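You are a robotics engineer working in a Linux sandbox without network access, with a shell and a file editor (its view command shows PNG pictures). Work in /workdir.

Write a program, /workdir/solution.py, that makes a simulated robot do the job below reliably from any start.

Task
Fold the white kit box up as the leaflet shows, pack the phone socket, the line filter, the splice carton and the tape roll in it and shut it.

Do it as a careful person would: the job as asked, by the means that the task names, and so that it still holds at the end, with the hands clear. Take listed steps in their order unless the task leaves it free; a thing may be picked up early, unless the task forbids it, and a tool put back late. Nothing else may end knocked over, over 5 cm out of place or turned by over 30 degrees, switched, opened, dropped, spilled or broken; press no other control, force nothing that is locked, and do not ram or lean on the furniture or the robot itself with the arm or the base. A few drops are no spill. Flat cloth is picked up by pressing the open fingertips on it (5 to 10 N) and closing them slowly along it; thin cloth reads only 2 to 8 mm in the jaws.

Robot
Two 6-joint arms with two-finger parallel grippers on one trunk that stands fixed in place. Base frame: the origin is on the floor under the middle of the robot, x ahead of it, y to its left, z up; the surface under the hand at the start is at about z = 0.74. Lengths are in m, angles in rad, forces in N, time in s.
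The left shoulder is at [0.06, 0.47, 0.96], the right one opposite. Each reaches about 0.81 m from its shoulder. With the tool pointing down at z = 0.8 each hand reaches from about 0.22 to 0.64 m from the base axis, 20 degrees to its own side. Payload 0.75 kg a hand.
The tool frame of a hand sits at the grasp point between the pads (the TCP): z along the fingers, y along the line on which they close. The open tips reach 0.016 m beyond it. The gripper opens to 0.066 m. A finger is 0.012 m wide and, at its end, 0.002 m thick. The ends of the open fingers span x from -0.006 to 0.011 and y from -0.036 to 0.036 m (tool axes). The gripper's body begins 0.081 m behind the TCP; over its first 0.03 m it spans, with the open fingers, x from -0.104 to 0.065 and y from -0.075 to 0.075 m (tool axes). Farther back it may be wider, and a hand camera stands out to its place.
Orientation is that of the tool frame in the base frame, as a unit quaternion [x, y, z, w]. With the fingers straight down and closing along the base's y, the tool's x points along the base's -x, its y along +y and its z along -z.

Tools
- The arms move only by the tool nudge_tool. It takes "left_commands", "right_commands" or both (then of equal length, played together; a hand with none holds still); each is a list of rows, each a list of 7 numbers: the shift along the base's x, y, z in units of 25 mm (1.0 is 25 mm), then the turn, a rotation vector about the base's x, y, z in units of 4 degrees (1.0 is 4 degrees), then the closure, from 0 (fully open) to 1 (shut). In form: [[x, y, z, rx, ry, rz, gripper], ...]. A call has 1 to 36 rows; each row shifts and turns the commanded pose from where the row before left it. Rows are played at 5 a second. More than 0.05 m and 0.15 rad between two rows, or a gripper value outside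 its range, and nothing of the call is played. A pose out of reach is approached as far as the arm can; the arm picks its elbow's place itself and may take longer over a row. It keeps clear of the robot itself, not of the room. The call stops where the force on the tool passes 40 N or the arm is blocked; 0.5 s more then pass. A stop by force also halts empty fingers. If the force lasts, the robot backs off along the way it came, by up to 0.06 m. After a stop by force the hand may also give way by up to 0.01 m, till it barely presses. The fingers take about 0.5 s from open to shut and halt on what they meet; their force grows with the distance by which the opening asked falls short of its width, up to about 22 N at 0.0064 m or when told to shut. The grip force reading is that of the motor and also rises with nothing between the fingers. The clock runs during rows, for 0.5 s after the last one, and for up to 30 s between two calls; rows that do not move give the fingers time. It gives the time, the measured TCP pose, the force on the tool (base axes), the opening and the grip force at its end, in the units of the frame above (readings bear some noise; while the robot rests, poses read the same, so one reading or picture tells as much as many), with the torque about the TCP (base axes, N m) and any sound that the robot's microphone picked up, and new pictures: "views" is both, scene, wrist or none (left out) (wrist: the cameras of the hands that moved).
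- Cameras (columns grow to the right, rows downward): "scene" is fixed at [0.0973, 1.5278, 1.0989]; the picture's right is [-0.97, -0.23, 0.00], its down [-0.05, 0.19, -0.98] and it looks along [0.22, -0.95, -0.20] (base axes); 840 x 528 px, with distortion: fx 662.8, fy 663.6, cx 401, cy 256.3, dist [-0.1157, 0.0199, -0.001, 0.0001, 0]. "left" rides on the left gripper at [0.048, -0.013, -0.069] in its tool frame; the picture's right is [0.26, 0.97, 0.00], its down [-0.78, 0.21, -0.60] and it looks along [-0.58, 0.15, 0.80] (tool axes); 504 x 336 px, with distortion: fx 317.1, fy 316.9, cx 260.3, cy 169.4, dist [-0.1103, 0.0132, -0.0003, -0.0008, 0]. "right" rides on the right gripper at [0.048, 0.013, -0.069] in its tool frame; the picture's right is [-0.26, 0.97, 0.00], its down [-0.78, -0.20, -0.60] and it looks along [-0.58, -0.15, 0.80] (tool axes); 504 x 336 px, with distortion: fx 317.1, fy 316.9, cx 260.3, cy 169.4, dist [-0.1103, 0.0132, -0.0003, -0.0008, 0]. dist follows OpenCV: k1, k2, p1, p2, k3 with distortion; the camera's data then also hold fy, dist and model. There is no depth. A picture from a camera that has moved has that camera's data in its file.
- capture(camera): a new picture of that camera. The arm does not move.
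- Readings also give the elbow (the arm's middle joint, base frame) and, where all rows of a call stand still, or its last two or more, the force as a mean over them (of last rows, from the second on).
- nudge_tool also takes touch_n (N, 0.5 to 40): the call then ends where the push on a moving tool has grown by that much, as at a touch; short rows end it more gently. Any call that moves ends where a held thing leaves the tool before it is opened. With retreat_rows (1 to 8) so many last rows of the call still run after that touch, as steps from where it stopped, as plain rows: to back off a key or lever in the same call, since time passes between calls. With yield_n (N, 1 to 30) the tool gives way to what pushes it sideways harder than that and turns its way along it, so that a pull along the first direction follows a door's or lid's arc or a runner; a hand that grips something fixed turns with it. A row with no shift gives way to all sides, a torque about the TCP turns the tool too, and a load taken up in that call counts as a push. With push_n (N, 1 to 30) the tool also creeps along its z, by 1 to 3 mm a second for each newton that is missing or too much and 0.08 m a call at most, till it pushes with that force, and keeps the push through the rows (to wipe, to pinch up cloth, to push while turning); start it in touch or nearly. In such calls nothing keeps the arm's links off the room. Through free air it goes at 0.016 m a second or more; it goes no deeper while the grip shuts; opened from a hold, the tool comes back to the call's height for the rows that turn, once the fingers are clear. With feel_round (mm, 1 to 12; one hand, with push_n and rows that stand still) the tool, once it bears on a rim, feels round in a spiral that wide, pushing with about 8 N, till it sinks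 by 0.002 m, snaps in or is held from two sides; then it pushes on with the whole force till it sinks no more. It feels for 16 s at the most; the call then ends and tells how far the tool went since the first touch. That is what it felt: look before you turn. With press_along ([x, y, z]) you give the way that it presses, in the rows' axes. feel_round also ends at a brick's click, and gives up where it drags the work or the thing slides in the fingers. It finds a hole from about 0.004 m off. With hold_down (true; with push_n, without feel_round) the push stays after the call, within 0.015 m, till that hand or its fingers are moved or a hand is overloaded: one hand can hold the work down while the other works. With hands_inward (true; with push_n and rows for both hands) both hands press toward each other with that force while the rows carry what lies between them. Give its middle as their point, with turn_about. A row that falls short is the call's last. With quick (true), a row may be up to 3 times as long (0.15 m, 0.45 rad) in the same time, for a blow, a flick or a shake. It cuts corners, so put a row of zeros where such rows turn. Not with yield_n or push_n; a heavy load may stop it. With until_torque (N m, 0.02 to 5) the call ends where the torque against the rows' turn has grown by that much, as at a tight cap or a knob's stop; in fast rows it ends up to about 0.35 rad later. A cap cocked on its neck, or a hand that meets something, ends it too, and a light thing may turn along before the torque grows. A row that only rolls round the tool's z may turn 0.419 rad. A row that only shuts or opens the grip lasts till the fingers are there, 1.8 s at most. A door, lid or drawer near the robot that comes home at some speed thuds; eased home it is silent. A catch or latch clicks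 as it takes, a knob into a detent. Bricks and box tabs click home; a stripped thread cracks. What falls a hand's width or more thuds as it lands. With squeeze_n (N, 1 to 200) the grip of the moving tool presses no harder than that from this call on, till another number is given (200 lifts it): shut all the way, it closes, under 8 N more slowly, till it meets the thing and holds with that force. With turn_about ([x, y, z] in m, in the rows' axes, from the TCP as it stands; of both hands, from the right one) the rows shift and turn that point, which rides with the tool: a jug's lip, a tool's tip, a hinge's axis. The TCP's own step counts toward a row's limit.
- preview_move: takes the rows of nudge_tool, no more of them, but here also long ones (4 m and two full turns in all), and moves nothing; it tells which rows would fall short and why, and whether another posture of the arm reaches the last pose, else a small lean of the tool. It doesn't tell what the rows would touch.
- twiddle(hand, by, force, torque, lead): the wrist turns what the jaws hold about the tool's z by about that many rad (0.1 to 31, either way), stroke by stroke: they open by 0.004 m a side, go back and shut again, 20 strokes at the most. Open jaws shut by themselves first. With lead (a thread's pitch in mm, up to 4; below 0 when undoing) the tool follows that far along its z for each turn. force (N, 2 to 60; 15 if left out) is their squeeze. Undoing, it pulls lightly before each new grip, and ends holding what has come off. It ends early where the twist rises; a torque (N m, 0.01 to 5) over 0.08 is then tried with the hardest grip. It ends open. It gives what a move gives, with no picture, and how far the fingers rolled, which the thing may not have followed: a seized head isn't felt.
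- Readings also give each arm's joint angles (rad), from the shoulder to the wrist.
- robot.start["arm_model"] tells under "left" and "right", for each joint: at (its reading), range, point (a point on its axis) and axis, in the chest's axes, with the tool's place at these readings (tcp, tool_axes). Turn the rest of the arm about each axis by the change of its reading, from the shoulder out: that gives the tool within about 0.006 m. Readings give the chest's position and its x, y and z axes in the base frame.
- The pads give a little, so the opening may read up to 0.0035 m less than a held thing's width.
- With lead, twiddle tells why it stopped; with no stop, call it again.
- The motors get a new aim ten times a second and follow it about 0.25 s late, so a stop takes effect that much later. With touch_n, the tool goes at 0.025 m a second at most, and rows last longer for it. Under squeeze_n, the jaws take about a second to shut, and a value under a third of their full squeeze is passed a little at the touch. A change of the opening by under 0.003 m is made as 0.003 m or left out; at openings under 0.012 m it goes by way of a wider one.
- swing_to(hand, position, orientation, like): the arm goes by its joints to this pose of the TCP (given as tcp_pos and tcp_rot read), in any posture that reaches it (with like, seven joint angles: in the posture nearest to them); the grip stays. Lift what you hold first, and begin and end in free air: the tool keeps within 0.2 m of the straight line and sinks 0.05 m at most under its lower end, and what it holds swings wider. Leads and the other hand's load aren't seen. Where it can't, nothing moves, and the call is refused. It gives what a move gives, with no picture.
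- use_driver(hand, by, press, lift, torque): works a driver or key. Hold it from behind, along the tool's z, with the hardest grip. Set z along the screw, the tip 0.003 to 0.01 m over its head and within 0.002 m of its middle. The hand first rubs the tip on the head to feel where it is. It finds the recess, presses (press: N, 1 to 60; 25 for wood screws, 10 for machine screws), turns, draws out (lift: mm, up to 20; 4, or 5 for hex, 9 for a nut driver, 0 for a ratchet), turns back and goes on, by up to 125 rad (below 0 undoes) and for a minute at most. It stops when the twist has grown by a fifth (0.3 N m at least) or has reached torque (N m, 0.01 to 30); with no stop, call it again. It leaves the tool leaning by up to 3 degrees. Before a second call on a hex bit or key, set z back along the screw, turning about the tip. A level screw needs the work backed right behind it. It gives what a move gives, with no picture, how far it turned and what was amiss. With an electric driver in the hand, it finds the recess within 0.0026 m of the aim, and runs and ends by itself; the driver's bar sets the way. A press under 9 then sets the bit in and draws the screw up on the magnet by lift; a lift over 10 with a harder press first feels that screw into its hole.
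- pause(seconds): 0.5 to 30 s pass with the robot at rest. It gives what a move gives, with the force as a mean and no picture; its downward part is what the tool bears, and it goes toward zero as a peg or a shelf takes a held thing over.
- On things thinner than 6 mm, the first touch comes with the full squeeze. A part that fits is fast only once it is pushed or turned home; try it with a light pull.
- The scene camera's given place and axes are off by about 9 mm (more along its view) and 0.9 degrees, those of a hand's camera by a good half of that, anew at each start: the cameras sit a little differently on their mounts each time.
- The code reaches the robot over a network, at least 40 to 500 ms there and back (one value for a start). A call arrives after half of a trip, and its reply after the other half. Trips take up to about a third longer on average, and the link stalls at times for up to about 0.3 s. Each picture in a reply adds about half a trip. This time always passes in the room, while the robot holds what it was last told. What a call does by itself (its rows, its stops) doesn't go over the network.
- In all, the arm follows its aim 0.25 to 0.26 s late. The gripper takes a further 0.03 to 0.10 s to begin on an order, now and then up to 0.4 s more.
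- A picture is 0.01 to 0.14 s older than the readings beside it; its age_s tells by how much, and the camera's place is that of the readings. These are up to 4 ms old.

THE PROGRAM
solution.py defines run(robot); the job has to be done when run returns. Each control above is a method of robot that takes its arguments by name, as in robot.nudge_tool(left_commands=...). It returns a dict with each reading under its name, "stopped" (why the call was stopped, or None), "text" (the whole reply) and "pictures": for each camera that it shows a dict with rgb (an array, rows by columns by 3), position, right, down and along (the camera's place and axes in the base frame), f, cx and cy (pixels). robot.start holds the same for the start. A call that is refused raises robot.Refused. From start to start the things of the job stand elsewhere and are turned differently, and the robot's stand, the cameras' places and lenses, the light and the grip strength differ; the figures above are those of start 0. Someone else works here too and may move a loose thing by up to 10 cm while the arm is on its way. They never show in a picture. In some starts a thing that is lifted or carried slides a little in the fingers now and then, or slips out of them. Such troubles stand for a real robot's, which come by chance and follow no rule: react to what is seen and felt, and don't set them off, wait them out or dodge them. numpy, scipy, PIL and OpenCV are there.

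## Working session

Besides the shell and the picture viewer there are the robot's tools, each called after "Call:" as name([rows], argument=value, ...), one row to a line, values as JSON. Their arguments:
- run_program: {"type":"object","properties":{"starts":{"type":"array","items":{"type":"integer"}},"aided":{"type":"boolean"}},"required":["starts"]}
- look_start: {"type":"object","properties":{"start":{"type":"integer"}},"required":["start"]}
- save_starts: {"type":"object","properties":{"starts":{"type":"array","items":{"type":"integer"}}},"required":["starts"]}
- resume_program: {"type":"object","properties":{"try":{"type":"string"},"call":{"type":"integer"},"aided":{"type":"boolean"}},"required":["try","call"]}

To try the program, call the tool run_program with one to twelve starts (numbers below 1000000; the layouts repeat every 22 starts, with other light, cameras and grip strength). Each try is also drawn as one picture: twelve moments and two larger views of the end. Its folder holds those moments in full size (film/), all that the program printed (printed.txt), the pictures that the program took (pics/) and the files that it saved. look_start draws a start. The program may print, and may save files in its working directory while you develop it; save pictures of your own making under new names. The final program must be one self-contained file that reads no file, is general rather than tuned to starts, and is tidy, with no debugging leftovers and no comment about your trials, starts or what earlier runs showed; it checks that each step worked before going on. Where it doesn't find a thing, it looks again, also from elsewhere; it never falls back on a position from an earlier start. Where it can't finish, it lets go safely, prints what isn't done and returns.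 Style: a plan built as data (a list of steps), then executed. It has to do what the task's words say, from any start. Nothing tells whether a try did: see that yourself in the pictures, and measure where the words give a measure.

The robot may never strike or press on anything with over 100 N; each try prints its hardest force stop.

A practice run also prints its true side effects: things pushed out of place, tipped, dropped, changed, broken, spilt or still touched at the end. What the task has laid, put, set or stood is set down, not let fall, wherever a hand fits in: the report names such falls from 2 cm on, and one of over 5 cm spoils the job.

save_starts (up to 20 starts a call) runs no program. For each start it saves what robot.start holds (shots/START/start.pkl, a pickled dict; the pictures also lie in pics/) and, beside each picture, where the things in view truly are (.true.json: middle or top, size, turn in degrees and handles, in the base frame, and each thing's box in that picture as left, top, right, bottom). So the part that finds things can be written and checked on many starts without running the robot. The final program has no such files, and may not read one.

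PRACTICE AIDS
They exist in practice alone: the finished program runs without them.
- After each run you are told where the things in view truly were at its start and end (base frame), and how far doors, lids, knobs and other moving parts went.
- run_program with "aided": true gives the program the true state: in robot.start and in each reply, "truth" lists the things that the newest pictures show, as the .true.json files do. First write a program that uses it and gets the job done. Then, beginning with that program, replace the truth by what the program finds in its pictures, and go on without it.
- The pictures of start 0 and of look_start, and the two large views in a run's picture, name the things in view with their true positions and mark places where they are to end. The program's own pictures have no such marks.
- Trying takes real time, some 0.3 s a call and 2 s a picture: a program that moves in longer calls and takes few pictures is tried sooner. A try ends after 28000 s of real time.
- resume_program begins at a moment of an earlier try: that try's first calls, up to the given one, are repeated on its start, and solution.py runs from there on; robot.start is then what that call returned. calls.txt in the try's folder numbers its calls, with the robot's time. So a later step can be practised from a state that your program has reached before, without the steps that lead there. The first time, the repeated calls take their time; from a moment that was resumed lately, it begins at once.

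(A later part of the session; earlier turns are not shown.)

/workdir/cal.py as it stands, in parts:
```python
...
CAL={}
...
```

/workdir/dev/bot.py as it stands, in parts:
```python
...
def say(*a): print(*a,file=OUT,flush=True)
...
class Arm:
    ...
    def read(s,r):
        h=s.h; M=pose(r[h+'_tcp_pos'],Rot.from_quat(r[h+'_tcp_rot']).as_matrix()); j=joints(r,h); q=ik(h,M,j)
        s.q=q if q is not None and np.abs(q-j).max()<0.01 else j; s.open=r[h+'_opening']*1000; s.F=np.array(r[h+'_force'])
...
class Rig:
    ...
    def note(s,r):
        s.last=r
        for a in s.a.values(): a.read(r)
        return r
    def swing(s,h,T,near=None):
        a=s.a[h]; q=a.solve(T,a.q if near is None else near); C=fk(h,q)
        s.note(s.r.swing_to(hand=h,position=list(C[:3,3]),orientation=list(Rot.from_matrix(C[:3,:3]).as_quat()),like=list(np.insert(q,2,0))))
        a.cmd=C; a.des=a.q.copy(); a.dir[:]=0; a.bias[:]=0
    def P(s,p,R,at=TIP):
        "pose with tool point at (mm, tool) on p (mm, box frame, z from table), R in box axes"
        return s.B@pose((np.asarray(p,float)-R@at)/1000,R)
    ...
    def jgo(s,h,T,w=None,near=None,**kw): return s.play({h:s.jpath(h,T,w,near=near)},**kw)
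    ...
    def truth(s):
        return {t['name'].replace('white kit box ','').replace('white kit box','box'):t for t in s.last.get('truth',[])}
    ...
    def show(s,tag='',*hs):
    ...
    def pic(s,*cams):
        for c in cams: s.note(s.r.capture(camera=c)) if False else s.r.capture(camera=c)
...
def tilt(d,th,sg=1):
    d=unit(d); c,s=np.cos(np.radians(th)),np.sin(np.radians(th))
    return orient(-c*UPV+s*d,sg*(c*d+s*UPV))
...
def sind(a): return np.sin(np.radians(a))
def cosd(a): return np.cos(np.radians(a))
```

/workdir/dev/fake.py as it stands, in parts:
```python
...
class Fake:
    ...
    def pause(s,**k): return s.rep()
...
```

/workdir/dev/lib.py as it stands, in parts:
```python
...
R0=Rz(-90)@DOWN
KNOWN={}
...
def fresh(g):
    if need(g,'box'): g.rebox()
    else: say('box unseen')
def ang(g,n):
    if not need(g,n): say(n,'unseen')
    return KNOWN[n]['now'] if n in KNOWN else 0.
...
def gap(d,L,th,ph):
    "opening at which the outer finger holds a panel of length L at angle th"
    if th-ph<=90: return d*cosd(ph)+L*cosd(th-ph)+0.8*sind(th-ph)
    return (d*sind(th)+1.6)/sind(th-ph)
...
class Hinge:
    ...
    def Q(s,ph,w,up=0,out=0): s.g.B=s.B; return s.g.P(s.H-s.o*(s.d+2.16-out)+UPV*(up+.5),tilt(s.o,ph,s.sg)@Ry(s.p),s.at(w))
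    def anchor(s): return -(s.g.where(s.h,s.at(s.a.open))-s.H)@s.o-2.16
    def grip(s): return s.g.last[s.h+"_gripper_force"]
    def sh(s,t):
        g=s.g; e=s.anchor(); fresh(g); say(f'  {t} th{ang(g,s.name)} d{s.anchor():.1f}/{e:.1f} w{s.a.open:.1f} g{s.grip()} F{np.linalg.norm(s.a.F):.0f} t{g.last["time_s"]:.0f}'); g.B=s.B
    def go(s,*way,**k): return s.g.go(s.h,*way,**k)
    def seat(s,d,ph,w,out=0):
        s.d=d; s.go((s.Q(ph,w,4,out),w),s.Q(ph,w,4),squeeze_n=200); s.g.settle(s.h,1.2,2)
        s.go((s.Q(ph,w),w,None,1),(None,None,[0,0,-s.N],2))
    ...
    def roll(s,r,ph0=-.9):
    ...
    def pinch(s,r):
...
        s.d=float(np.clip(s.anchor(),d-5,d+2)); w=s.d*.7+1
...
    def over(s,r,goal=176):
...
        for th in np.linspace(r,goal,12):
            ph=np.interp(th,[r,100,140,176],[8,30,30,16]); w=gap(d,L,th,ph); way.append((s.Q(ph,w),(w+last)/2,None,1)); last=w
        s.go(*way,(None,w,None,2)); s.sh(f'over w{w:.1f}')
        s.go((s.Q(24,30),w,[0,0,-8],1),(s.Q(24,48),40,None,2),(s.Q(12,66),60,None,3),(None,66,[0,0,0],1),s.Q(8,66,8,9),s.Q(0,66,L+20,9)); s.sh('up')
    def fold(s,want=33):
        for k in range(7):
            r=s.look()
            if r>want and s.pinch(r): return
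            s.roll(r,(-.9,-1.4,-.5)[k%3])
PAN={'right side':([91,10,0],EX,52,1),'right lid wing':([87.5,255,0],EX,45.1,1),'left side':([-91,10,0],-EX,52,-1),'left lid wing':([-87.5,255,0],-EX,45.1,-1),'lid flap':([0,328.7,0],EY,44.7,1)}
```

```bash
cd /workdir && cat dev/base.py dev/bot.py
```

```text
import pickle, time
import numpy as np
from scipy.spatial.transform import Rotation as Rot

def pose(p, R):
    T=np.eye(4); T[:3,:3]=R; T[:3,3]=p; return T
def rotv(v): return Rot.from_rotvec(v).as_matrix()
def logr(R): return Rot.from_matrix(R).as_rotvec()
def unit(v):
    v=np.asarray(v,float); return v/np.linalg.norm(v)
DOWN=np.diag([-1.,1,-1])
def Rz(d): return rotv([0,0,np.radians(d)])
def Rx(d): return rotv([np.radians(d),0,0])
def Ry(d): return rotv([0,np.radians(d),0])

class Log:
    def __init__(s,robot):
        s.r=robot; s.log=[('start',{},robot.start)]; s.start=robot.start; s.Refused=robot.Refused
    def __getattr__(s,n):
        f=getattr(s.r,n)
        def g(**k):
            t=time.time(); r=f(**k); r['wall']=time.time()-t; s.log.append((n,k,r)); return r
        return g
    def save(s): pickle.dump(s.log,open('log.pkl','wb'))

class Bot:
    def __init__(s,robot):
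        s.r=robot; s.last=robot.start
        s.cmd={h:s.meas(h) for h in('left','right')}
        s.grip={h:1-s.last[h+'_opening']/0.066 for h in('left','right')}
    def meas(s,h): return pose(s.last[h+'_tcp_pos'],Rot.from_quat(s.last[h+'_tcp_rot']).as_matrix())
    def rows(s,h,path):
        rows=[]; T=s.cmd[h]
        for U,g in path:
            rows.append(list((U[:3,3]-T[:3,3])/0.025)+list(np.degrees(logr(U[:3,:3]@T[:3,:3].T))/4)+[float(np.clip(g,0,1))]); T=U
        return rows
    def line(s,A,B,g0,g1,n):
        w=logr(B[:3,:3]@A[:3,:3].T)
        return [(pose(A[:3,3]+(B[:3,3]-A[:3,3])*k/n,rotv(w*k/n)@A[:3,:3]),g0+(g1-g0)*k/n) for k in range(1,n+1)]
    def play(s,paths,**kw):
        n=max(len(p) for p in paths.values())
        paths={h:p+[p[-1]]*(n-len(p)) for h,p in paths.items()}
        for i in range(0,n,36):
            a={h+'_commands':s.rows(h,p[i:i+36]) for h,p in paths.items()}
            k=dict(kw)
            if i+36<n: k.pop('views',None)
            s.last=s.r.nudge_tool(**a,**k)
            for h,p in paths.items(): s.cmd[h],s.grip[h]=p[i:i+36][-1]
            if s.last['stopped']:
                print('STOPPED',s.last['stopped'])
                for h in paths: s.cmd[h]=s.meas(h)
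                break
        return s.last
    def go(s,h,T,g=None,step=0.03,n=None,**kw):
        g=s.grip[h] if g is None else g
        A=s.cmd[h]
        n=n or int(max(1,np.ceil(np.linalg.norm(T[:3,3]-A[:3,3])/step),np.ceil(np.linalg.norm(logr(T[:3,:3]@A[:3,:3].T))/0.12)))
        return s.play({h:s.line(A,T,s.grip[h],g,n)},**kw)
    def show(s,h,tag=''):
        M=s.meas(h); C=s.cmd[h]
        print(tag,h,'t',s.last['time_s'],'pos',np.round(M[:3,3]*1000,1),'m-c',np.round((M[:3,3]-C[:3,3])*1000,1),'rot',np.round(np.degrees(logr(M[:3,:3]@C[:3,:3].T)),1),'F',s.last[h+'_force'],'op',s.last[h+'_opening'])
    def angles(s,r=None):
        r=r or s.last
        t=r.get('truth') or []
        if isinstance(t,dict): t=t['things']
        return {x['name'][14:]:x['now'] for x in t if 'now' in x}

def run(robot):
    L=Log(robot)
    try: main(L)
    except Exception:
        import traceback; say(traceback.format_exc()[-700:])
    finally: L.save()

SIDE={'left':1,'right':-1}
UP=np.array([0.05955,0,0.3]); FORE=0.3; HAND=0.2
LIM=np.array([[-3.05,3.05],[-1.815,1.2217],[0.035,3.106],[-3.05,3.05],[-1.83,2.199],[-3.05,3.05]])
def ry(a): c,s=np.cos(a),np.sin(a); return np.array([[c,0,s],[0,1,0],[-s,0,c]])
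def rz(a): c,s=np.cos(a),np.sin(a); return np.array([[c,-s,0],[s,c,0],[0,0,1]])
def frames(h,q):
    s=SIDE[h]; p0=np.array([0.06,0.47*s,0.96])
    R0=rz(-s*q[0]); R1=R0@ry(q[1]); p2=p0+R1@UP; R2=R1@ry(q[2]); p4=p2+R2[:,2]*FORE
    R3=R2@rz(-s*q[3]); R4=R3@ry(q[4]); R5=R4@rz(-s*q[5])
    pts=np.array([p0,p0,p2,p4,p4,p4]); ax=np.array([[0,0,-s],R0[:,1],R1[:,1],-s*R2[:,2],R3[:,1],-s*R4[:,2]])
    return pose(p4+R5[:,2]*HAND,R5),pts,ax
def fk(h,q): return frames(h,q)[0]
def ik(h,T,near=None):
    s=SIDE[h]; w=T[:3,3]-T[:3,2]*HAND-np.array([0.06,0.47*s,0.96])
    q0=-s*np.arctan2(w[1],w[0]); r=np.hypot(w[0],w[1]); d=np.linalg.norm(w); L=np.linalg.norm(UP); b=np.arctan2(UP[0],UP[2])
    c=(d*d-L*L-FORE*FORE)/(2*L*FORE)
    if abs(c)>1: return None
    e=np.arccos(c); q1=np.arctan2(r,w[2])-np.arctan2(FORE*np.sin(e),L+FORE*np.cos(e))-b; q2=e+b
    M=(rz(-s*q0)@ry(q1+q2)).T@T[:3,:3]
    q4=np.arccos(np.clip(M[2,2],-1,1)); a=np.arctan2(M[1,2],M[0,2]); g=np.arctan2(M[2,1],-M[2,0])
    c=[np.array([q0,q1,q2,-s*a,q4,-s*g]),np.array([q0,q1,q2,-s*(a+np.pi),-q4,-s*(g+np.pi)])]
    if near is None:
        return c[0]
    for q in c:
        for j in(3,5): q[j]+=2*np.pi*np.round((near[j]-q[j])/(2*np.pi))
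    return min(c,key=lambda q:np.abs(q-near).sum())
def joints(r,h): return np.delete(np.array(r[h+'_joint angles'],float),2)
def gravity(h,q):
    # torque-like lever arms (m) of the link masses about each joint
    T,pts,ax=frames(h,q)
    c=[(pts[1]+pts[2])/2*1,pts[2]*0.5+pts[3]*0.5,pts[3]+T[:3,:3]@[0.01,0,0.09]]
    m=[0.9,0.7,0.9]; first=[1,2,5]
    t=np.zeros(6)
    for ci,mi,f in zip(c,m,first):
        for j in range(f+1): t[j]+=np.cross(ci-pts[j],[0,0,-9.81*mi])@ax[j]
    return t
import re
def dT(x): return pose(x[:3],rotv(x[3:6]))
inv=np.linalg.inv
SAG=np.array([0,2.45,3.9,8,8,0])*1e-3
FRIC=np.array([3.5,13,9.5,2.5,2.5,4.5])*1e-3
COMP=np.array([3,3.8,4.4,13,27,50])*1e-3
TIP=np.array([3.2,0,15.3])
TAB=0.74
OUT=open('out.txt','w')
def say(*a): print(*a,file=OUT,flush=True)
def r1(v,n=1): return np.round(np.asarray(v,float),n).tolist()
class Unreach(Exception): pass
class Arm:
    def __init__(s,h,r,cal):
        s.h=h; s.setcal(cal); s.read(r); s.des=s.q.copy(); s.dir=np.zeros(6); s.bias=np.zeros(6); s.cmd=fk(h,s.q-s.lag(s.q)); s.w=r[h+'_opening']*1000; s.force=np.zeros(3)
    def setcal(s,P):
        P=np.array(P); s.off=P[0]; s.eye=dT(P[1]); s.base=dT(P[2]); s.tool=dT(P[3])
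    def read(s,r):
        h=s.h; M=pose(r[h+'_tcp_pos'],Rot.from_quat(r[h+'_tcp_rot']).as_matrix()); j=joints(r,h); q=ik(h,M,j)
        s.q=q if q is not None and np.abs(q-j).max()<0.01 else j; s.open=r[h+'_opening']*1000; s.F=np.array(r[h+'_force'])
    def resync(s): s.cmd=fk(s.h,s.q); s.des=s.q.copy(); s.dir[:]=0; s.bias[:]=0; s.force=np.zeros(3)
    def true(s,q=None): return s.base@fk(s.h,(s.q if q is None else q)+s.off)@s.tool
    def solve(s,T,near):
        q=ik(s.h,inv(s.base)@T@inv(s.tool),near+s.off)
        if q is None: raise Unreach(f'{s.h} too far {r1(T[:3,3]*1000)}')
        q=q-s.off
        if (q<LIM[:,0]+.03).any() or (q>LIM[:,1]-.03).any() or q[2]<0.3: raise Unreach(f'{s.h} limit {r1(T[:3,3]*1000)} {r1(q,2)}')
        return q
    def lag(s,q): return SAG*gravity(s.h,q)-FRIC*s.dir
    def row(s,q,w,F):
        s.dir=np.clip(s.dir+(q-s.des)/0.003,-1,1); s.des=q; s.w=w; s.force=F
        T,pts,ax=frames(s.h,q); tau=np.cross(ax,T[:3,3]+T[:3,2]*0.015-pts)@F
        C=fk(s.h,q-s.lag(q)+s.bias+COMP*tau); A=s.cmd; s.cmd=C
        return list((C[:3,3]-A[:3,3])/0.025)+list(np.degrees(logr(C[:3,:3]@A[:3,:3].T))/4)+[float(np.clip(1-w/66,0,1))]
class Rig:
    def __init__(s,robot,cal):
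        s.r=robot; s.last=robot.start; s.a={h:Arm(h,s.last,cal[h]) for h in SIDE}; s.B=np.eye(4)
    def note(s,r):
        s.last=r
        for a in s.a.values(): a.read(r)
        return r
    def swing(s,h,T,near=None):
        a=s.a[h]; q=a.solve(T,a.q if near is None else near); C=fk(h,q)
        s.note(s.r.swing_to(hand=h,position=list(C[:3,3]),orientation=list(Rot.from_matrix(C[:3,:3]).as_quat()),like=list(np.insert(q,2,0))))
        a.cmd=C; a.des=a.q.copy(); a.dir[:]=0; a.bias[:]=0
    def P(s,p,R,at=TIP):
        "pose with tool point at (mm, tool) on p (mm, box frame, z from table), R in box axes"
        return s.B@pose((np.asarray(p,float)-R@at)/1000,R)
    def where(s,h,at=TIP):
        T=inv(s.B)@s.a[h].true(); return T[:3,3]*1000+T[:3,:3]@at
    def path(s,h,way,step=20,turn=0.1):
        "way: list of (T, opening or None, force or None, rows or None)"
        a=s.a[h]; q=a.des; w=a.w; F=a.force; out=[]
        for item in way:
            T,w1,F1,n=(list(item)+[None]*3)[:4] if isinstance(item,tuple) else (item,None,None,None)
            A=a.true(q); T=A if T is None else T; w1=w if w1 is None else w1; F1=F if F1 is None else s.B[:3,:3]@np.asarray(F1,float)
            v=logr(T[:3,:3]@A[:3,:3].T); pa=A[:3,3]+A[:3,:3]@TIP/1000; pb=T[:3,3]+T[:3,:3]@TIP/1000
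            n=n or int(max(1,np.ceil(np.linalg.norm(pb-pa)*1000/step),np.ceil(np.linalg.norm(v)/turn)))
            t=0
            while t<1-1e-6:
                dt=min(1/n,1-t)
                while True:
                    u=t+dt; R=rotv(v*u)@A[:3,:3]; q1=a.solve(pose(pa+(pb-pa)*u-R@TIP/1000,R),q)
                    if np.abs(q1-q).max()<0.18 or dt<.02/n: break
                    dt*=.7
                t,q=u,q1; out.append((q,w+(w1-w)*t,F+(F1-F)*t))
            w,F=w1,F1
        return out
    def jpath(s,h,T,w=None,step=0.07,near=None):
        a=s.a[h]; q=a.solve(T,a.des if near is None else near); d=q-a.des; n=int(np.abs(d*[1,1,1,.7,.7,.6]).max()/step)+1; w=a.w if w is None else w
        while True:
            Ts=[fk(h,a.des+d*k/n) for k in range(n+1)]
            if max(np.linalg.norm(logr(A[:3,:3]@B[:3,:3].T)) for A,B in zip(Ts,Ts[1:]))<0.115 and max(np.linalg.norm(A[:3,3]-B[:3,3]) for A,B in zip(Ts,Ts[1:]))<0.03: break
            n+=1
        return [(a.des+d*k/n,a.w+(w-a.w)*k/n,np.zeros(3)) for k in range(1,n+1)]
    def play(s,paths,soft=False,**kw):
        n=max(len(p) for p in paths.values()); paths={h:p+[p[-1]]*(n-len(p)) for h,p in paths.items()}; i=0; s.lost=False
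        while i<n:
            a={h+'_commands':[s.a[h].row(*x) for x in p[i:i+36]] for h,p in paths.items()}; k=dict(kw)
            if any(np.linalg.norm(r[:3])>1.95 or np.linalg.norm(r[3:6])>2.1 for v in a.values() for r in v): k['quick']=True
            if i+36<n: k.pop('views',None)
            s.note(s.r.nudge_tool(**a,**k))
            x=[l for l in s.last['text'].split('\n') if not l.startswith(('left_','right_','time','chest','left joints','right joints'))]
            if x: say('   !',x)
            if s.last['stopped'] or 'out of reach' in s.last['text']:
                for h in paths: s.a[h].resync()
                m=re.search(r'stopped in row (\d+).*held thing left',s.last['text'])
                if m: s.lost=True; i+=int(m[1]); continue
                if soft: break
                raise Unreach(str(x))
            i+=36
        return s.last
    def go(s,h,*way,step=20,turn=0.1,**kw): return s.play({h:s.path(h,way,step,turn)},**kw)
    def both(s,left,right,step=20,turn=0.1,**kw): return s.play({'left':s.path('left',left,step,turn),'right':s.path('right',right,step,turn)},**kw)
    def jgo(s,h,T,w=None,near=None,**kw): return s.play({h:s.jpath(h,T,w,near=near)},**kw)
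    def settle(s,h,tol=0.8,tries=3):
        a=s.a[h]
        for _ in range(tries):
            goal=a.des.copy(); A=a.true(); G=a.true(goal)
            if np.linalg.norm((A-G)@np.r_[TIP/1000,1])*1000<tol: break
            e=goal-a.q; big=np.abs(e)>0.0012; same=big&(np.sign(e)*a.dir>0.9)
            a.bias+=np.where(same,e*0.9,0); a.dir=np.where(big,np.sign(e),a.dir)
            s.play({h:[(goal,a.w,a.force)]*2})
    def room(s,h,poses):
        "smallest margin to a joint limit, the stretched elbow or the straight wrist along these poses"
        a=s.a[h]; q=None; m=9
        for T in poses:
            q=ik(h,inv(a.base)@T@inv(a.tool),q)
            if q is None: return -9
            u=q-a.off; m=min(m,(u-LIM[:,0]).min(),(LIM[:,1]-u).min()*1.0,u[2]-.35,abs(u[4])-.1)
        return m
    def first(s,h,T):
        a=s.a[h]; return ik(h,inv(a.base)@T@inv(a.tool))-a.off
    def truth(s):
        return {t['name'].replace('white kit box ','').replace('white kit box','box'):t for t in s.last.get('truth',[])}
    def rebox(s):
        th=s.truth(); b=th['box']; flat=lambda *n:all(k in th and abs(th[k]['now'])<2 for k in n)
        ref={'left side':(-91,0),'right side':(91,0),'front wall':(0,-94.5),'back wall':(0,94.6)}
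        if flat('front wall'): ref['wall top']=(0,-146.6)
        if flat('back wall'): ref['lid']=(0,146.7)
        if flat('back wall','lid'): ref.update({'left lid wing':(-87.5,238),'right lid wing':(87.5,238),'lid flap':(0,328.7)})
        a=np.array([(0,0)]+[v for k,v in ref.items() if k in th])/1000; c=np.array([b['centre'][:2]]+[th[k]['pivot'][:2] for k in ref if k in th])
        yaw=np.degrees(np.angle((((c-c.mean(0))@[1,1j])*((a-a.mean(0))@[1,-1j])).sum())) if len(a)>2 else b['yaw']
        s.B=pose([*(c.mean(0)-Rz(yaw)[:2,:2]@a.mean(0)),TAB],Rz(yaw))
    def show(s,tag='',*hs):
        th=s.truth(); AB={'left side':'LS','right side':'RS','left front ear':'LFE','right front ear':'RFE','left back ear':'LBE','right back ear':'RBE','front wall':'FW','wall top':'WT','inner wall':'IW','back wall':'BW','lid':'LID','left lid wing':'LW','right lid wing':'RW','lid flap':'FL'}
        t=f"{tag} t{s.last['time_s']:.0f}"
        for h in hs:
            a=s.a[h]; E=s.B[:3,:3].T@((a.true()-a.true(a.des))@np.r_[TIP/1000,1])[:3]*1000
            t+=f" {h[0]}{r1(s.where(h))} e{r1(E)} w{a.open:.1f} F{np.round(s.B[:3,:3].T@a.F).astype(int).tolist()} g{s.last[h+'_gripper_force']}"
        if 'box' in th:
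            d=inv(s.B)@np.r_[th['box']['centre'],1]*1000; t+=f" | box {d[0]:.0f},{d[1]:.0f},{d[2]:.0f} yaw{th['box']['yaw']-np.degrees(logr(s.B[:3,:3])[2]):.0f} tilt{th['box']['tilt']}"
        t+=' '+' '.join(f"{v}{th[k]['now']:.0f}" for k,v in AB.items() if k in th and abs(th[k]['now'])>0.9)
        say(t)
    def pic(s,*cams):
        for c in cams: s.note(s.r.capture(camera=c)) if False else s.r.capture(camera=c)
def orient(z,y):
    z=unit(z); y=np.asarray(y,float); y=unit(y-z*(y@z)); return np.array([np.cross(y,z),y,z]).T
UPV=np.array([0,0,1.]); EX=np.array([1.,0,0]); EY=np.array([0,1.,0])
def tilt(d,th,sg=1):
    d=unit(d); c,s=np.cos(np.radians(th)),np.sin(np.radians(th))
    return orient(-c*UPV+s*d,sg*(c*d+s*UPV))
def low(w,sg=1): return TIP+[0,-sg*w/2,0]
def sind(a): return np.sin(np.radians(a))
def cosd(a): return np.cos(np.radians(a))
```

```bash
cd /workdir && cat dev/lib.py dev/e12.py dev/cal.py b.sh last2.sh last.sh an15.py
```

```text
CAN=pose([0.385,0.30,TAB],np.eye(3))
R0=Rz(-90)@DOWN
KNOWN={}
def need(g,n):
    for c in ('left','scene','right'):
        if n in g.truth(): break
        r=g.r.capture(camera=c)
        if 'truth' in r: g.last=dict(g.last,truth=r['truth'])
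    KNOWN.update(g.truth()); return n in g.truth()
def fresh(g):
    if need(g,'box'): g.rebox()
    else: say('box unseen')
def ang(g,n):
    if not need(g,n): say(n,'unseen')
    return KNOWN[n]['now'] if n in KNOWN else 0.
def drag(g,goal,h='left',at=(0,30,0),N=9):
    at=np.array(at,float)
    for i in range(4):
        fresh(g); D=inv(g.B)@goal; e=D[:3,3]*1000; yaw=np.degrees(logr(D[:3,:3])[2])
        if np.linalg.norm(e)<6 and abs(yaw)<1.5: break
        g.go(h,(g.P(at+UPV*70,R0),66),g.P(at+UPV*8,R0),squeeze_n=200)
        p=e+D[:3,:3]@at; f=unit(p-at)*N*.4
        g.go(h,(g.P(at,R0),66,None,2),(None,None,[0,0,-N],2),(None,None,f+[0,0,-N],1),g.P(p,D[:3,:3]@R0),(None,None,None,2),(None,None,[0,0,0],2),g.P(p+UPV*70,D[:3,:3]@R0),step=12,turn=.05); g.show('drag',h)
def gap(d,L,th,ph):
    "opening at which the outer finger holds a panel of length L at angle th"
    if th-ph<=90: return d*cosd(ph)+L*cosd(th-ph)+0.8*sind(th-ph)
    return (d*sind(th)+1.6)/sind(th-ph)
def corner(p): return np.array([3.2-4.85*np.sign(p),0,15.3])
def press(g,h,T):
    "push that keeps the reading under the force stop"
    q=g.first(h,T); _,pts,ax=frames(h,q); r=np.hypot(*(T[:2,3]-pts[0][:2]))
    return float(np.interp(r,[.25,.45],[11,16]))
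class Hinge:
    def __init__(s,g,h,name,H,o,L,top=45):
        s.g,s.h,s.name,s.H,s.o,s.L,s.top=g,h,name,np.array(H,float),o,L,top; s.a=g.a[h]; fresh(g); s.B=g.B.copy(); s.d=10; best=[]
        for s.sg in(1,-1):
            for s.p in(0,-12,12,-20,20): best.append((min(g.room(h,[s.Q(0,60,75)]+[s.Q(x,60) for x in np.linspace(0,top,7)]),.22)-abs(s.p)*.003-(s.p>0)*.005-.003*abs(s.a.q[5]-(g.first(h,s.Q(0,60))[5] if g.room(h,[s.Q(0,60)])>-9 else 0)),s.sg,s.p))
        m,s.sg,s.p=max(best); s.N=press(g,h,s.Q(0,60)); say('#',name,round(m,2),s.sg,s.p,round(s.N))
        g.jgo(h,s.Q(0,66,75),66,near=g.first(h,s.Q(0,66,75)),squeeze_n=200)
    def at(s,w): return corner(s.p)-[0,s.sg*(w/2+2.16),0]
    def Q(s,ph,w,up=0,out=0): s.g.B=s.B; return s.g.P(s.H-s.o*(s.d+2.16-out)+UPV*(up+.5),tilt(s.o,ph,s.sg)@Ry(s.p),s.at(w))
    def anchor(s): return -(s.g.where(s.h,s.at(s.a.open))-s.H)@s.o-2.16
    def grip(s): return s.g.last[s.h+"_gripper_force"]
    def sh(s,t):
        g=s.g; e=s.anchor(); fresh(g); say(f'  {t} th{ang(g,s.name)} d{s.anchor():.1f}/{e:.1f} w{s.a.open:.1f} g{s.grip()} F{np.linalg.norm(s.a.F):.0f} t{g.last["time_s"]:.0f}'); g.B=s.B
    def go(s,*way,**k): return s.g.go(s.h,*way,**k)
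    def seat(s,d,ph,w,out=0):
        s.d=d; s.go((s.Q(ph,w,4,out),w),s.Q(ph,w,4),squeeze_n=200); s.g.settle(s.h,1.2,2)
        s.go((s.Q(ph,w),w,None,1),(None,None,[0,0,-s.N],2))
    def look(s): fresh(s.g); s.B=s.g.B.copy(); return ang(s.g,s.name)
    def roll(s,r,ph0=-.9):
        L=s.L; flat=r<5; reach=L*cosd(r); d=min(66-reach-4,22); w0=d+reach+3.5; S=6 if flat else 7; ph0=ph0 if flat else 1
        s.seat(d,ph0,w0); s.go((s.Q(ph0,w0-3.5),w0-12,None,2),(None,None,None,2),squeeze_n=5)
        if s.grip()<2.5: s.go((None,w0-14,None,2))
        s.sh('close'); way=[]; d0=d; d=float(np.clip(s.a.open-reach,1,d+4)); s.d=float(np.clip(s.anchor(),d0-4,d0+2))
        def path(ph):
            th=ph+np.degrees(np.arcsin(np.clip((L*sind(r)+d*sind(ph))/L,0,1))); return th,gap(d,L,th,ph)
        for ph in np.r_[(.5,2,4) if flat else (3,),6:s.top-1:3 if flat else 4,s.top]:
            th,x=path(ph); way.append((s.Q(ph,x),x-12,None,1))
        s.go(*way,squeeze_n=S); w=s.a.open; held=w>x-9; s.sh(f'roll held {held} x{x:.0f}')
        new=.587*(th-12.4) if held else r+1; ph=(new-r)*.8; x=path(ph)[1]+w-x
        s.go((s.Q(ph,x),w-3,[0,0,-7],4),(s.Q(ph,x,2),None,[0,0,0],1)); s.go((s.Q(ph,x+2,4),x+6,None,1),(s.Q(ph,66,6),66,None,1),squeeze_n=200); s.sh(f'back r{new:.0f}')
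    def pinch(s,r):
        reach=s.L*cosd(r); d=min(66-reach-5,16); w0=d+reach+5; s.N*=.8; s.seat(d,1,w0); s.N/=.8; ws=np.r_[w0-5:d:-6,d]
        s.go(*[(s.Q(1,w-3),w,None,1) for w in ws],(None,None,None,1)); s.sh('slide')
        if s.a.open>d+6: s.go((s.Q(2,66,4),66,[0,0,0],2)); return False
        s.d=float(np.clip(s.anchor(),d-5,d+2)); w=s.d*.7+1
        s.go((s.Q(s.top,w),w,[0,0,-10],9),(None,None,None,1)); s.sh('finish')
        s.go((s.Q(0,d+2),d+2,[0,0,-7],6),(s.Q(0,d+20),d+14,None,2),(s.Q(0,d+24,5),d+26,[0,0,0],1),s.Q(0,d+24,70)); s.sh('up'); return True
    def over(s,r,goal=176):
        r=s.look(); L=s.L; d=min(L+4,66-L*max(cosd(r),0)-2); s.d=d; s.go((s.Q(8,66,L+15,9),66)); s.seat(d,8,66,9); way=[]; last=66
        for th in np.linspace(r,goal,12):
            ph=np.interp(th,[r,100,140,176],[8,30,30,16]); w=gap(d,L,th,ph); way.append((s.Q(ph,w),(w+last)/2,None,1)); last=w
        s.go(*way,(None,w,None,2)); s.sh(f'over w{w:.1f}')
        s.go((s.Q(24,30),w,[0,0,-8],1),(s.Q(24,48),40,None,2),(s.Q(12,66),60,None,3),(None,66,[0,0,0],1),s.Q(8,66,8,9),s.Q(0,66,L+20,9)); s.sh('up')
    def fold(s,want=33):
        for k in range(7):
            r=s.look()
            if r>want and s.pinch(r): return
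            s.roll(r,(-.9,-1.4,-.5)[k%3])
PAN={'right side':([91,10,0],EX,52,1),'right lid wing':([87.5,255,0],EX,45.1,1),'left side':([-91,10,0],-EX,52,-1),'left lid wing':([-87.5,255,0],-EX,45.1,-1),'lid flap':([0,328.7,0],EY,44.7,1)}
def main(robot):
    g=Rig(robot,CAL[14]); fresh(g); h='left'
    g.swing(h,g.P([0,120,220],R0)); g.pic('left','scene'); g.note(robot.pause(seconds=.5)); say(list(g.truth()))
    def H(n,**k): return Hinge(g,h,n,*PAN[n][:3],**k)
    k=H('right lid wing'); k.fold(); k.over(72)
    fresh(g); g.jgo(h,g.P([125,255,70],R0),0); g.go(h,g.P([125,255,38],R0))
    for x in (92,84,76,66): g.go(h,g.P([x,255,38],R0),step=4); g.show('push',h)
    g.go(h,g.P([100,255,70],R0)); g.show('off',h)
    H('left side').fold()
    k=H('lid flap'); k.roll(0); k.roll(k.look()); k.go(k.Q(0,66,70)); fresh(g)
    g.jgo(h,g.P([0,358,60],R0),0); g.go(h,g.P([0,358,2],R0),step=8); g.show('flat',h); g.go(h,g.P([0,358,70],R0)); g.show('off',h)
CAL={20: {'left': [[-0.02371, 0.0017, 0.00175, 0.0799, 0.00571, 0.03718], [-0.00597, -0.00106, 0.00028, 0.00503, -0.01142, -0.00841], [0.00548, -0.00397, 0.0021, -0.00728, -0.00245, 0.00202], [0.00023, 0.00013, 0.00114, 0.00024, -0.0006, -1e-05]], 'right': [[0.0069, 0.01666, -0.00064, -0.04583, 0.00366, 0.04915], [-0.00212, -0.00314, 0.00706, 0.0013, 0.00574, 0.00024], [0.01186, 0.00659, -0.0017, 0.00616, -0.01507, 0.00712], [-0.00029, -7e-05, 0.00022, -0.00025, -0.00026, 1e-05]]}, 14: {'left': [[-0.01276, 0.00639, 0.00022, 0.04744, -0.03592, -0.05958], [-0.00408, 0.00311, 0.00292, -0.00377, 0.00051, 0.00151], [-0.0029, -0.00308, 0.00267, -0.00411, -0.00163, 0.00426], [4e-05, 7e-05, 0.00077, 0.00078, -0.00034, 1e-05]], 'right': [[-0.00923, 0.0143, 0.00608, 0.02535, -0.01753, 0.02254], [-0.00803, -0.00091, 0.00633, 0.00016, -0.00312,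 -0.00444], [0.01154, 0.00391, 0.00061, 0.00643, -0.01507, 0.00237], [-1e-05, -0.00017, 0.00066, -0.00048, -0.00023, 1e-05]]}}
cat dev/base.py dev/bot.py dev/cal.py dev/lib.py "$@" > solution.py; python3 -m py_compile solution.py
# print out.txt of the newest N runs
for d in $(ls -dt runs/* | head -${1:-2} | sort); do echo "== $d"; grep -v '^drag' $d/out.txt | tail -${2:-60}; tail -3 $d/printed.txt; done; date +%T
# usage: last.sh [cam] [cols] [scale] : print out.txt of newest run, montage of its pictures
d=$(ls -dt runs/* | head -1); echo $d; date +%T; cat $d/out.txt; tail -5 $d/printed.txt
python3 - <<P
from mont import *
import glob
f=sorted(x for x in glob.glob('$d/pics/*${1}.png') if '/000_' not in x)
if f: mont([cv2.resize(cv2.imread(x),(504,336)) for x in f],'v/a.png',${2:-4},${3:-0.8},[x.split('/')[-1] for x in f])
P
import sys,os
os.chdir('/tmp')
exec(open('/workdir/dev/base.py').read()); exec(open('/workdir/dev/bot.py').read()); exec(open('/workdir/dev/cal.py').read())
run=sys.argv[1]; t0,t1=map(float,sys.argv[2:4]); name=sys.argv[4]
L=pickle.load(open(f'/workdir/runs/{run}/log.pkl','rb')); a=Arm('left',L[0][2],CAL[int(run[-2:])]['left'])
for i,(n,k,r) in enumerate(L):
    if n=='nudge_tool' and t0<=r['time_s']<=t1:
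        a.read(r); T=a.true(); P=[(T@np.r_[(TIP+[0,y*a.open/2,0])/1000,1])[:3]*1000-[0,0,740] for y in(1,-1)]
        th=[t for t in r['truth'] if t['name'].endswith(name)]
        print(r['time_s'],len(k['left_commands']),k.get('squeeze_n'),f"tw{66*(1-k['left_commands'][-1][6]):.1f} w{a.open:.1f} g{r['left_gripper_force']} F{r1(a.F,0)}",r1(P[0]),r1(P[1]),[(t['pivot'][:2],t['now']) for t in th])
```

View /workdir/start0/pics/000_scene.png

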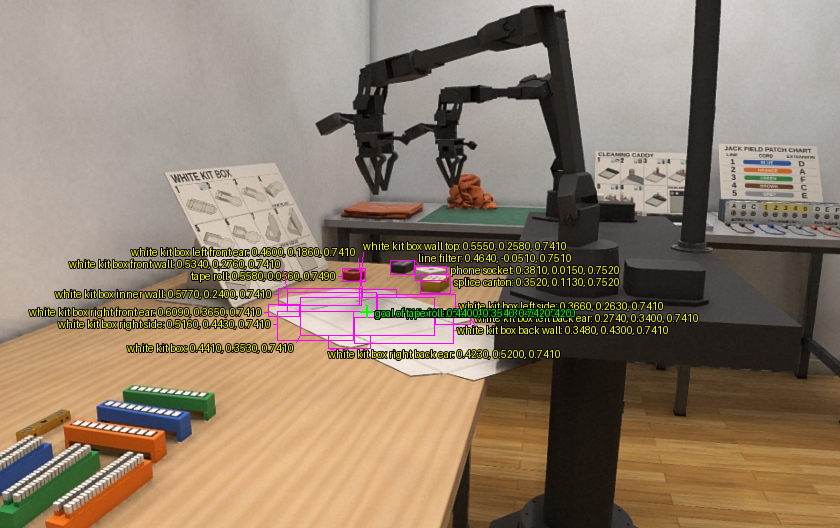

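```bash
cd /workdir && cat runs/027_start14/out.txt | head -70; python3 an15.py 027_start14 28 75 'right lid wing'; ls v runs/027_start14 runs/027_start14/film
```

```text
['box', 'phone socket', 'inside', 'line filter', 'splice carton', 'tape roll', 'back wall', 'left back ear', 'lid', 'right back ear', 'left lid wing', 'left side', 'right lid wing', 'right side', 'lid flap', 'front wall']
# right lid wing 0.18 1 12 16
  close th1.2 d14.0/13.7 w58.3 g6.9 F14 t39
  roll held False x54 th0.6 d14.2/14.3 w39.9 g0.0 F18 t44
  back r1 th0.6 d15.0/12.8 w66.0 g0.0 F11 t50
  close th0.9 d17.1/15.6 w61.6 g5.2 F14 t55
  roll held False x55 th9.0 d15.9/16.0 w41.8 g0.2 F23 t61
  back r2 th7.3 d17.2/15.7 w66.0 g0.2 F10 t66
  close th7.8 d16.6/16.6 w60.5 g6.5 F13 t69
  roll held False x53 th14.8 d7.7/15.4 w40.9 g0.0 F21 t74
  back r8 th10.2 d23.5/16.1 w66.0 g0.1 F10 t79
  close th11.7 d20.1/16.8 w63.4 g6.0 F12 t84
  roll held False x54 th19.5 d1.4/14.4 w41.0 g0.0 F19 t88
  back r11 th11.8 d14.7/17.4 w66.0 g0.1 F10 t94
  close th12.4 d18.3/18.3 w61.9 g6.1 F13 t98
  roll held False x52 th17.1 d-1.6/18.4 w39.6 g0.1 F20 t103
  back r13 th12.3 d10.7/17.7 w65.8 g0.0 F10 t108
  close th13.3 d18.4/18.4 w61.6 g5.8 F14 t112
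  roll held False x52 th17.4 d0.1/18.5 w41.0 g0.0 F19 t116
  back r13 th12.5 d12.1/17.2 w65.6 g0.0 F11 t121
  close th12.7 d18.1/18.1 w61.8 g7.4 F13 t125
  roll held False x52 th18.3 d-0.8/17.7 w40.1 g0.1 F19 t129
  back r14 th13.1 d12.5/18.8 w66.0 g0.0 F10 t134
  over w8.8 th14.5 d19.4/19.6 w8.3 g0.1 F18 t145
  up th14.5 d8.7/8.9 w65.7 g0.0 F5 t148
push t153 l[92.4, 256.3, 39.6] e[0.4, 1.3, 1.6] w0.0 F[11, 0, -4] g25.8 | box 0,0,1 yaw-0 tilt0 RW14
push t154 l[84.4, 256.4, 40.8] e[0.4, 1.4, 2.8] w0.0 F[10, 0, -5] g25.6 | box 0,0,1 yaw-0 tilt0 RW14
push t155 l[76.5, 256.3, 40.8] e[0.5, 1.3, 2.8] w0.0 F[10, -1, -4] g25.8 | box 0,0,1 yaw-0 tilt0 RW14
push t156 l[66.4, 256.1, 40.3] e[0.4, 1.1, 2.3] w0.0 F[10, 0, -4] g25.2 | box 0,0,1 yaw-0 tilt0 RW14
off t157 l[100.9, 256.9, 70.8] e[0.9, 1.9, 0.8] w0.0 F[-10, 0, 1] g26.2 | box 0,0,1 yaw-0 tilt0 RW14
# left side 0.22 -1 0 14
  close th0.6 d11.0/10.7 w62.4 g7.3 F19 t166
  roll held False x59 th3.3 d10.9/9.5 w47.9 g0.1 F21 t170
  back r1 th2.9 d12.7/9.8 w65.9 g0.0 F10 t173
  close th3.0 d10.7/10.1 w61.8 g6.5 F22 t179
  roll held True x58 th57.4 d10.2/10.1 w56.4 g3.2 F27 t183
   ! ['stopped in row 5 (left hand): the held thing left the tool; the commanded pose is now the measured one']
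  back r25 th25.5 d11.7/13.7 w65.5 g0.1 F9 t186
  close th24.1 d14.8/15.5 w60.7 g6.3 F18 t192
  roll held True x51 th82.1 d14.8/15.9 w48.6 g4.6 F26 t195
  back r42 th38.9 d4.7/16.1 w65.5 g0.0 F9 t197
  slide th84.8 d14.6/13.3 w16.5 g1.9 F27 t204
  finish th138.2 d14.5/14.1 w9.5 g1.2 F26 t207
  up th71.8 d15.5/17.5 w41.7 g0.0 F4 t211
# lid flap 0.22 1 0 15
  close th0.7 d18.4/18.4 w62.6 g6.6 F21 t220
  roll held False x56 th0.1 d18.0/16.3 w42.3 g0.0 F19 t224
  back r1 th0.1 d18.8/15.8 w66.0 g0.0 F5 t228
  close th0.2 d17.9/17.9 w61.9 g5.6 F21 t233
  roll held False x55 th1.3 d17.0/15.2 w42.0 g0.1 F22 t237
  back r1 th1.3 d19.3/17.2 w65.7 g0.1 F6 t240
flat t247 l[-1.0, 357.2, 1.5] e[-1.0, -0.8, -0.5] w0.0 F[0, 0, 3] g22.6 | box 0,-0,1 yaw-0 tilt0 LS72 LBE-1 RW14 FL1
off t249 l[3.3, 358.0, 69.5] e[3.3, 0.0, -0.5] w0.0 F[-1, -1, -5] g23.2 | box 0,-0,1 yaw-0 tilt0 LS72 LBE-1 RW14
33.3 8 200 tw66.0 w66.0 g0.0 F[-9.0, -0.0, 2.0] [572.4, 523.9, 76.4] [506.7, 518.2, 76.2] [([0.517, 0.494], 0.0)]
34.9 5 200 tw65.5 w66.0 g0.0 F[-0.0, -0.0, 3.0] [562.6, 525.0, 2.4] [496.9, 518.8, 3.3] [([0.517, 0.494], 0.0)]
35.9 2 None tw65.5 w66.0 g0.0 F[-1.0, -0.0, -4.0] [564.1, 519.3, 3.4] [498.3, 513.8, 4.4] [([0.517, 0.494], 0.0)]
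36.8 2 None tw65.5 w66.0 g0.1 F[3.0, 0.0, -5.0] [565.4, 519.2, 4.4] [499.6, 513.7, 4.9] [([0.517, 0.494], 0.0)]
38.0 3 None tw65.5 w66.0 g0.0 F[0.0, -0.0, 20.0] [565.3, 519.7, -0.2] [499.6, 514.0, 0.6] [([0.517, 0.494], 0.1)]
39.4 4 5 tw53.5 w58.3 g6.9 F[10.0, -0.0, 10.0] [559.7, 519.2, 0.8] [501.6, 514.1, 1.0] [([0.517, 0.494], 1.2)]
44.5 23 6 tw41.6 w39.9 g0.0 F[5.0, 2.0, 17.0] [529.2, 515.6, 29.2] [499.9, 512.4, 2.2] [([0.517, 0.494], 0.6)]
49.0 17 None tw36.9 w35.7 g0.0 F[-6.0, -0.0, -0.0] [544.9, 517.4, 9.1] [509.3, 514.3, 8.4] [([0.519, 0.494], 0.6)]
50.0 2 200 tw66.0 w66.0 g0.0 F[-10.0, 0.0, 3.0] [568.4, 519.0, 10.7] [502.6, 513.2, 9.6] [([0.519, 0.494], 0.6)]
51.0 2 200 tw65.5 w66.0 g0.2 F[-10.0, -0.0, 2.0] [567.1, 519.2, 5.3] [501.3, 514.0, 6.6] [([0.519, 0.494], 0.6)]
51.9 2 None tw65.5 w66.0 g0.0 F[-11.0, -0.0, 3.0] [567.5, 520.1, 4.2] [501.8, 514.6, 6.1] [([0.519, 0.494], 0.6)]
52.9 2 None tw65.5 w66.0 g0.1 F[11.0, -1.0, -5.0] [565.8, 520.5, 3.2] [500.0, 515.2, 5.1] [([0.519, 0.494], 0.6)]
54.1 3 None tw65.5 w65.1 g0.0 F[-4.0, -1.0, 20.0] [563.7, 520.0, -1.0] [498.9, 514.3, 1.3] [([0.519, 0.494], 0.6)]
55.4 4 5 tw53.5 w61.6 g5.2 F[11.0, 0.0, 9.0] [563.4, 520.0, -0.7] [502.0, 515.0, 0.8] [([0.521, 0.494], 0.9)]
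60.6 23 6 tw43.3 w41.8 g0.2 F[-0.0, 2.0, 23.0] [530.8, 516.5, 30.4] [500.5, 513.4, 1.8] [([0.519, 0.494], 9.0)]
64.8 18 None tw38.8 w40.1 g0.0 F[-4.0, -1.0, -2.0] [544.5, 516.7, 5.7] [504.5, 513.6, 5.2] [([0.521, 0.494], 7.3)]
65.8 2 200 tw66.0 w66.0 g0.2 F[-9.0, 0.0, 3.0] [567.8, 519.0, 8.6] [502.0, 513.8, 7.7] [([0.521, 0.494], 7.3)]
66.8 2 200 tw65.5 w66.0 g0.1 F[2.0, -1.0, 3.0] [567.3, 519.6, 6.4] [501.5, 514.6, 5.7] [([0.521, 0.494], 7.3)]
67.9 3 None tw65.5 w66.0 g0.0 F[3.0, -2.0, 22.0] [566.4, 519.5, 1.8] [500.6, 514.6, 0.9] [([0.521, 0.494], 7.3)]
69.3 4 5 tw53.5 w60.5 g6.5 F[7.0, 0.0, 11.0] [562.8, 519.3, 1.9] [502.5, 515.0, 1.0] [([0.521, 0.494], 7.8)]
73.9 20 7 tw41.3 w40.9 g0.0 F[3.0, 1.0, 21.0] [532.3, 516.5, 29.8] [502.6, 513.7, 1.9] [([0.514, 0.494], 14.8)]
runs/027_start14:
calls.txt
film
film.png
log.pkl
out.txt
pics
printed.txt
solution.py

runs/027_start14/film:
00_28s.png
01_36s.png
02_55s.png
03_66s.png
04_88s.png
05_103s.png
06_123s.png
07_145s.png
08_172s.png
09_195s.png
10_231s.png
11_249s.png

v:
a.png
b.png
c.png
```

```bash
cd /workdir
python3 - <<'E'
import re
s=open('dev/lib.py').read()
a=s.index("    def roll(s,r,ph0=-.9):"); b=s.index("    def pinch(s,r):")
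s=s[:a]+'''    def roll(s,r,ph0=-1.5):
        L=s.L; flat=r<4; reach=L*cosd(r); d=min(66-reach-3.2,22); w0=d+reach+3; ph0=ph0 if flat else 1
        s.seat(d,ph0,w0); s.go((s.Q(ph0,w0-3),w0-10,None,2),(None,None,None,2),squeeze_n=5 if flat else 3.5)
        if s.grip()<2.5: s.go((None,w0-14,None,2))
        s.sh('close'); d0=d; d=float(np.clip(s.a.open-reach,1,d+4)); s.d=float(np.clip(s.anchor(),d0-4,d0+2)); off=0
        def path(ph):
            th=ph+np.degrees(np.arcsin(np.clip((L*sind(r)+d*sind(ph))/L,0,1))); return th,gap(d,L,th,ph)+off
        stages=[((-.7,0,1,2.5,4.5,7,10,13),s.S0),(np.r_[16:s.top-1:3.5,s.top],s.S1)] if flat else [(np.r_[3,6:s.top-1:4,s.top],s.S1+.5)]
        for phs,S in stages:
            s.go(*[(s.Q(ph,path(ph)[1]),path(ph)[1]-8,None,1) for ph in phs],squeeze_n=S); th,x=path(phs[-1]); w=s.a.open; held=w>x-6; s.sh(f'roll held {held} x{x:.0f}'); off+=w-x
            if not held: break
        new=.587*(th-s.give) if held else r+1; ph=max(new-r,1)*.8; x=path(ph)[1]
        s.go((s.Q(ph,x),w-3,[0,0,-7],4),(s.Q(ph,x,2),None,[0,0,0],1)); s.go((s.Q(ph,x+2,4),x+6,None,1),(s.Q(ph,66,6),66,None,1),squeeze_n=200); s.sh(f'back r{new:.0f}')
'''+s[b:]
s=s.replace("class Hinge:\n","class Hinge:\n    S0,S1,give=6,3,12.4\n")
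s=s.replace("(-.9,-1.4,-.5)","(-1.5,-2,-1.1)").replace("for s.p in(0,-12,12,-20,20)","for s.p in(0,-12,12,-20,20)").replace("]),.22)","]),.28)")
s+='''PAN['inner wall']=([0,-149,0],-EY,53.1,1)
import os
RUN=int(os.path.basename(os.getcwd())[:3]) if os.path.basename(os.getcwd())[:3].isdigit() else 0
'''
s=s.replace("    return KNOWN[n]['now'] if n in KNOWN else 0.","    return (KNOWN[n]['now'] if n in KNOWN else 0.)+(ang(g,'wall top') if n=='inner wall' else 0)")
open('dev/lib.py','w').write(s)
E
cat > dev/e13.py <<'E'
def main(robot):
    g=Rig(robot,CAL[14]); fresh(g); h='left'; say(RUN,time.strftime('%X'))
    g.swing(h,g.P([0,120,220],R0)); g.pic('left','scene'); g.note(robot.pause(seconds=.5)); say(len(g.truth()))
    def H(n,**k): return Hinge(g,h,n,*PAN[n][:3],**k)
    if RUN%2==0:
        k=H('right lid wing'); k.fold(); k.over(72)
    else:
        k=H('lid flap'); k.fold(); k.over(72); fresh(g)
        p=np.array([0,318,0.]); g.jgo(h,g.P(p+[0,-10,70],tilt(-EY,0,-k.sg)),0); g.go(h,g.P(p,tilt(-EY,0,-k.sg)),(None,None,[0,0,-8],1)); g.show('in',h)
        for ph in (15,30,42):
            g.go(h,g.P(p+[0,4,0],tilt(-EY,ph,-k.sg))); g.show(f'back{ph}',h)
            g.go(h,g.P(p,tilt(-EY,0,-k.sg))); g.show('rest',h)
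        g.go(h,(None,None,[0,0,0],1),g.P(p+[0,0,80],tilt(-EY,0,-k.sg))); g.show('off',h)
    say(time.strftime('%X'))
E
sh b.sh dev/e13.py; python3 dev/fake.py .45 .25 5 | tail -20; grep -n "HALF\|SLOT" -A3 vis1.py | head -30
```

```text
# right lid wing 0.21 1 20 16

4:HALF=np.array([[0,-202.1],[32.7,-202.1],[35,-204.1],[66.5,-204.1],[68.2,-202.1],[85.5,-202.1],[88.5,-150.8],[92.8,-152.5],[131.2,-152.5],[141.4,-132.6],[141.4,-92.1],[142.9,-90],[142.9,90.5],[141.5,92.1],[141.5,128.4],[131.5,148.4],[92.8,148.4],[89.5,151.2],[100.3,154.4],[113.2,166.8],[123.2,182.2],[132.6,200.5],[132.6,306.2],[88.4,323.8],[88,329],[83,330.5],[71.7,373.4],[0,373.4]],float)
5:SLOT=np.array([32.5,68.5,-92.1,-89.1])
6-def outline(H): return np.r_[H,H[-2:0:-1]*[-1,1]]
7-def samples(H,S,ds=4):
8-    O=outline(H); out=[]
--
29:    tm=np.zeros((180,330),np.uint8); cv2.fillPoly(tm,[np.round(((outline(HALF)+[180,240])/2)[:,::-1]*16).astype(np.int32)],1,shift=4)
30-    t=tm.astype(np.float32)*1.0; ring=cv2.dilate(tm,np.ones((15,15),np.uint8))-tm; t=t-ring
31-    for a in np.arange(-6,6.1,1.5):
32-        B2=B@pose([0,0,0],Rz(a)); o=ortho(q,T,B2,0.5,ext).astype(np.float32)/255
--
62:    Sm=samples(HALF if H is None else H,SLOT); X=np.c_[Sm[:,:2]/1000,np.zeros(len(Sm))]@B[:3,:3].T+B[:3,3]
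63-    for u in proj(p,T,X):
64-        if abs(u).max()<2000: cv2.circle(im,(int(u[0]*2+1),int(u[1]*2+1)),1,(0,0,255),-1)
65-    return im
```

```bash
cd /workdir && cat dev/fake.py; cat /tmp/out.txt 2>/dev/null | tail; cat out.txt 2>/dev/null | tail
```

```text
# kinematic dry run: python3 dev/fake.py x y yaw  (uses solution.py)
import sys,os,pickle,copy
import numpy as np
os.chdir('/tmp'); src=open('/workdir/solution.py').read(); exec(src)
X=[float(v) for v in sys.argv[1:4]]
class Fake:
    Refused=Exception
    def __init__(s):
        s.d=pickle.load(open('/workdir/runs/022_start14/log.pkl','rb'))[0][2]; s.d['time_s']=5; s.q={h:joints(s.d,h) for h in SIDE}; s.T={h:fk(h,s.q[h]) for h in SIDE}; s.start=s.rep()
    def rep(s):
        d=dict(s.d); d['text']=''; d['stopped']=None; d['truth']=[dict(name='white kit box',centre=[X[0],X[1],.741],yaw=X[2],tilt=0)]
        for h in SIDE: T=fk(h,s.q[h]); d[h+'_tcp_pos']=T[:3,3]; d[h+'_tcp_rot']=Rot.from_matrix(T[:3,:3]).as_quat(); d[h+'_joint angles']=np.insert(s.q[h],2,0)
        return d
    def pause(s,**k): return s.rep()
    def capture(s,**k): return s.rep()
    def swing_to(s,hand,position,orientation,like): s.q[hand]=np.delete(like,2); s.T[hand]=fk(hand,s.q[hand]); return s.rep()
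    def nudge_tool(s,**k):
        for h in SIDE:
            Q=[s.q[h]]
            for r in k.get(h+'_commands',[]):
                r=np.array(r); T=s.T[h]; s.T[h]=pose(T[:3,3]+r[:3]*.025,rotv(np.radians(r[3:6]*4))@T[:3,:3]); q=ik(h,s.T[h],s.q[h]); s.q[h]=q; Q.append(q); s.d[h+'_opening']=max(0.066*(1-r[6]),0.06*(k.get('squeeze_n',200)<100 or r[6]>.5 and r[6]<.6))
            if len(Q)>1:
                Q=np.array(Q); v=np.abs(np.diff(Q,axis=0)).max(); m=np.abs(Q[:,4]).min()
                if v>.2 or m<.2: say(f'     {h} n{len(Q)-1} maxstep {v:.2f} min q4 {m:.2f} end {r1(Q[-1],2)}')
        return s.rep()
Log.save=lambda s:None
run(Fake()); print(''.join(l[:110].rstrip()+'\n' for l in open('out.txt') if 'maxstep' in l or 'window' in l or 'Unreach' in l or 'Error' in l or l.startswith('#')))
   ! ['']
   ! ['']
   ! ['']
   ! ['']
right lid wing unseen
  over w8.5 th0.0 d24.4/24.4 w8.5 g0.1 F4 t5
   ! ['']
right lid wing unseen
  up th0.0 d-0.2/-0.2 w66.0 g0.1 F4 t5
09:29:22
```

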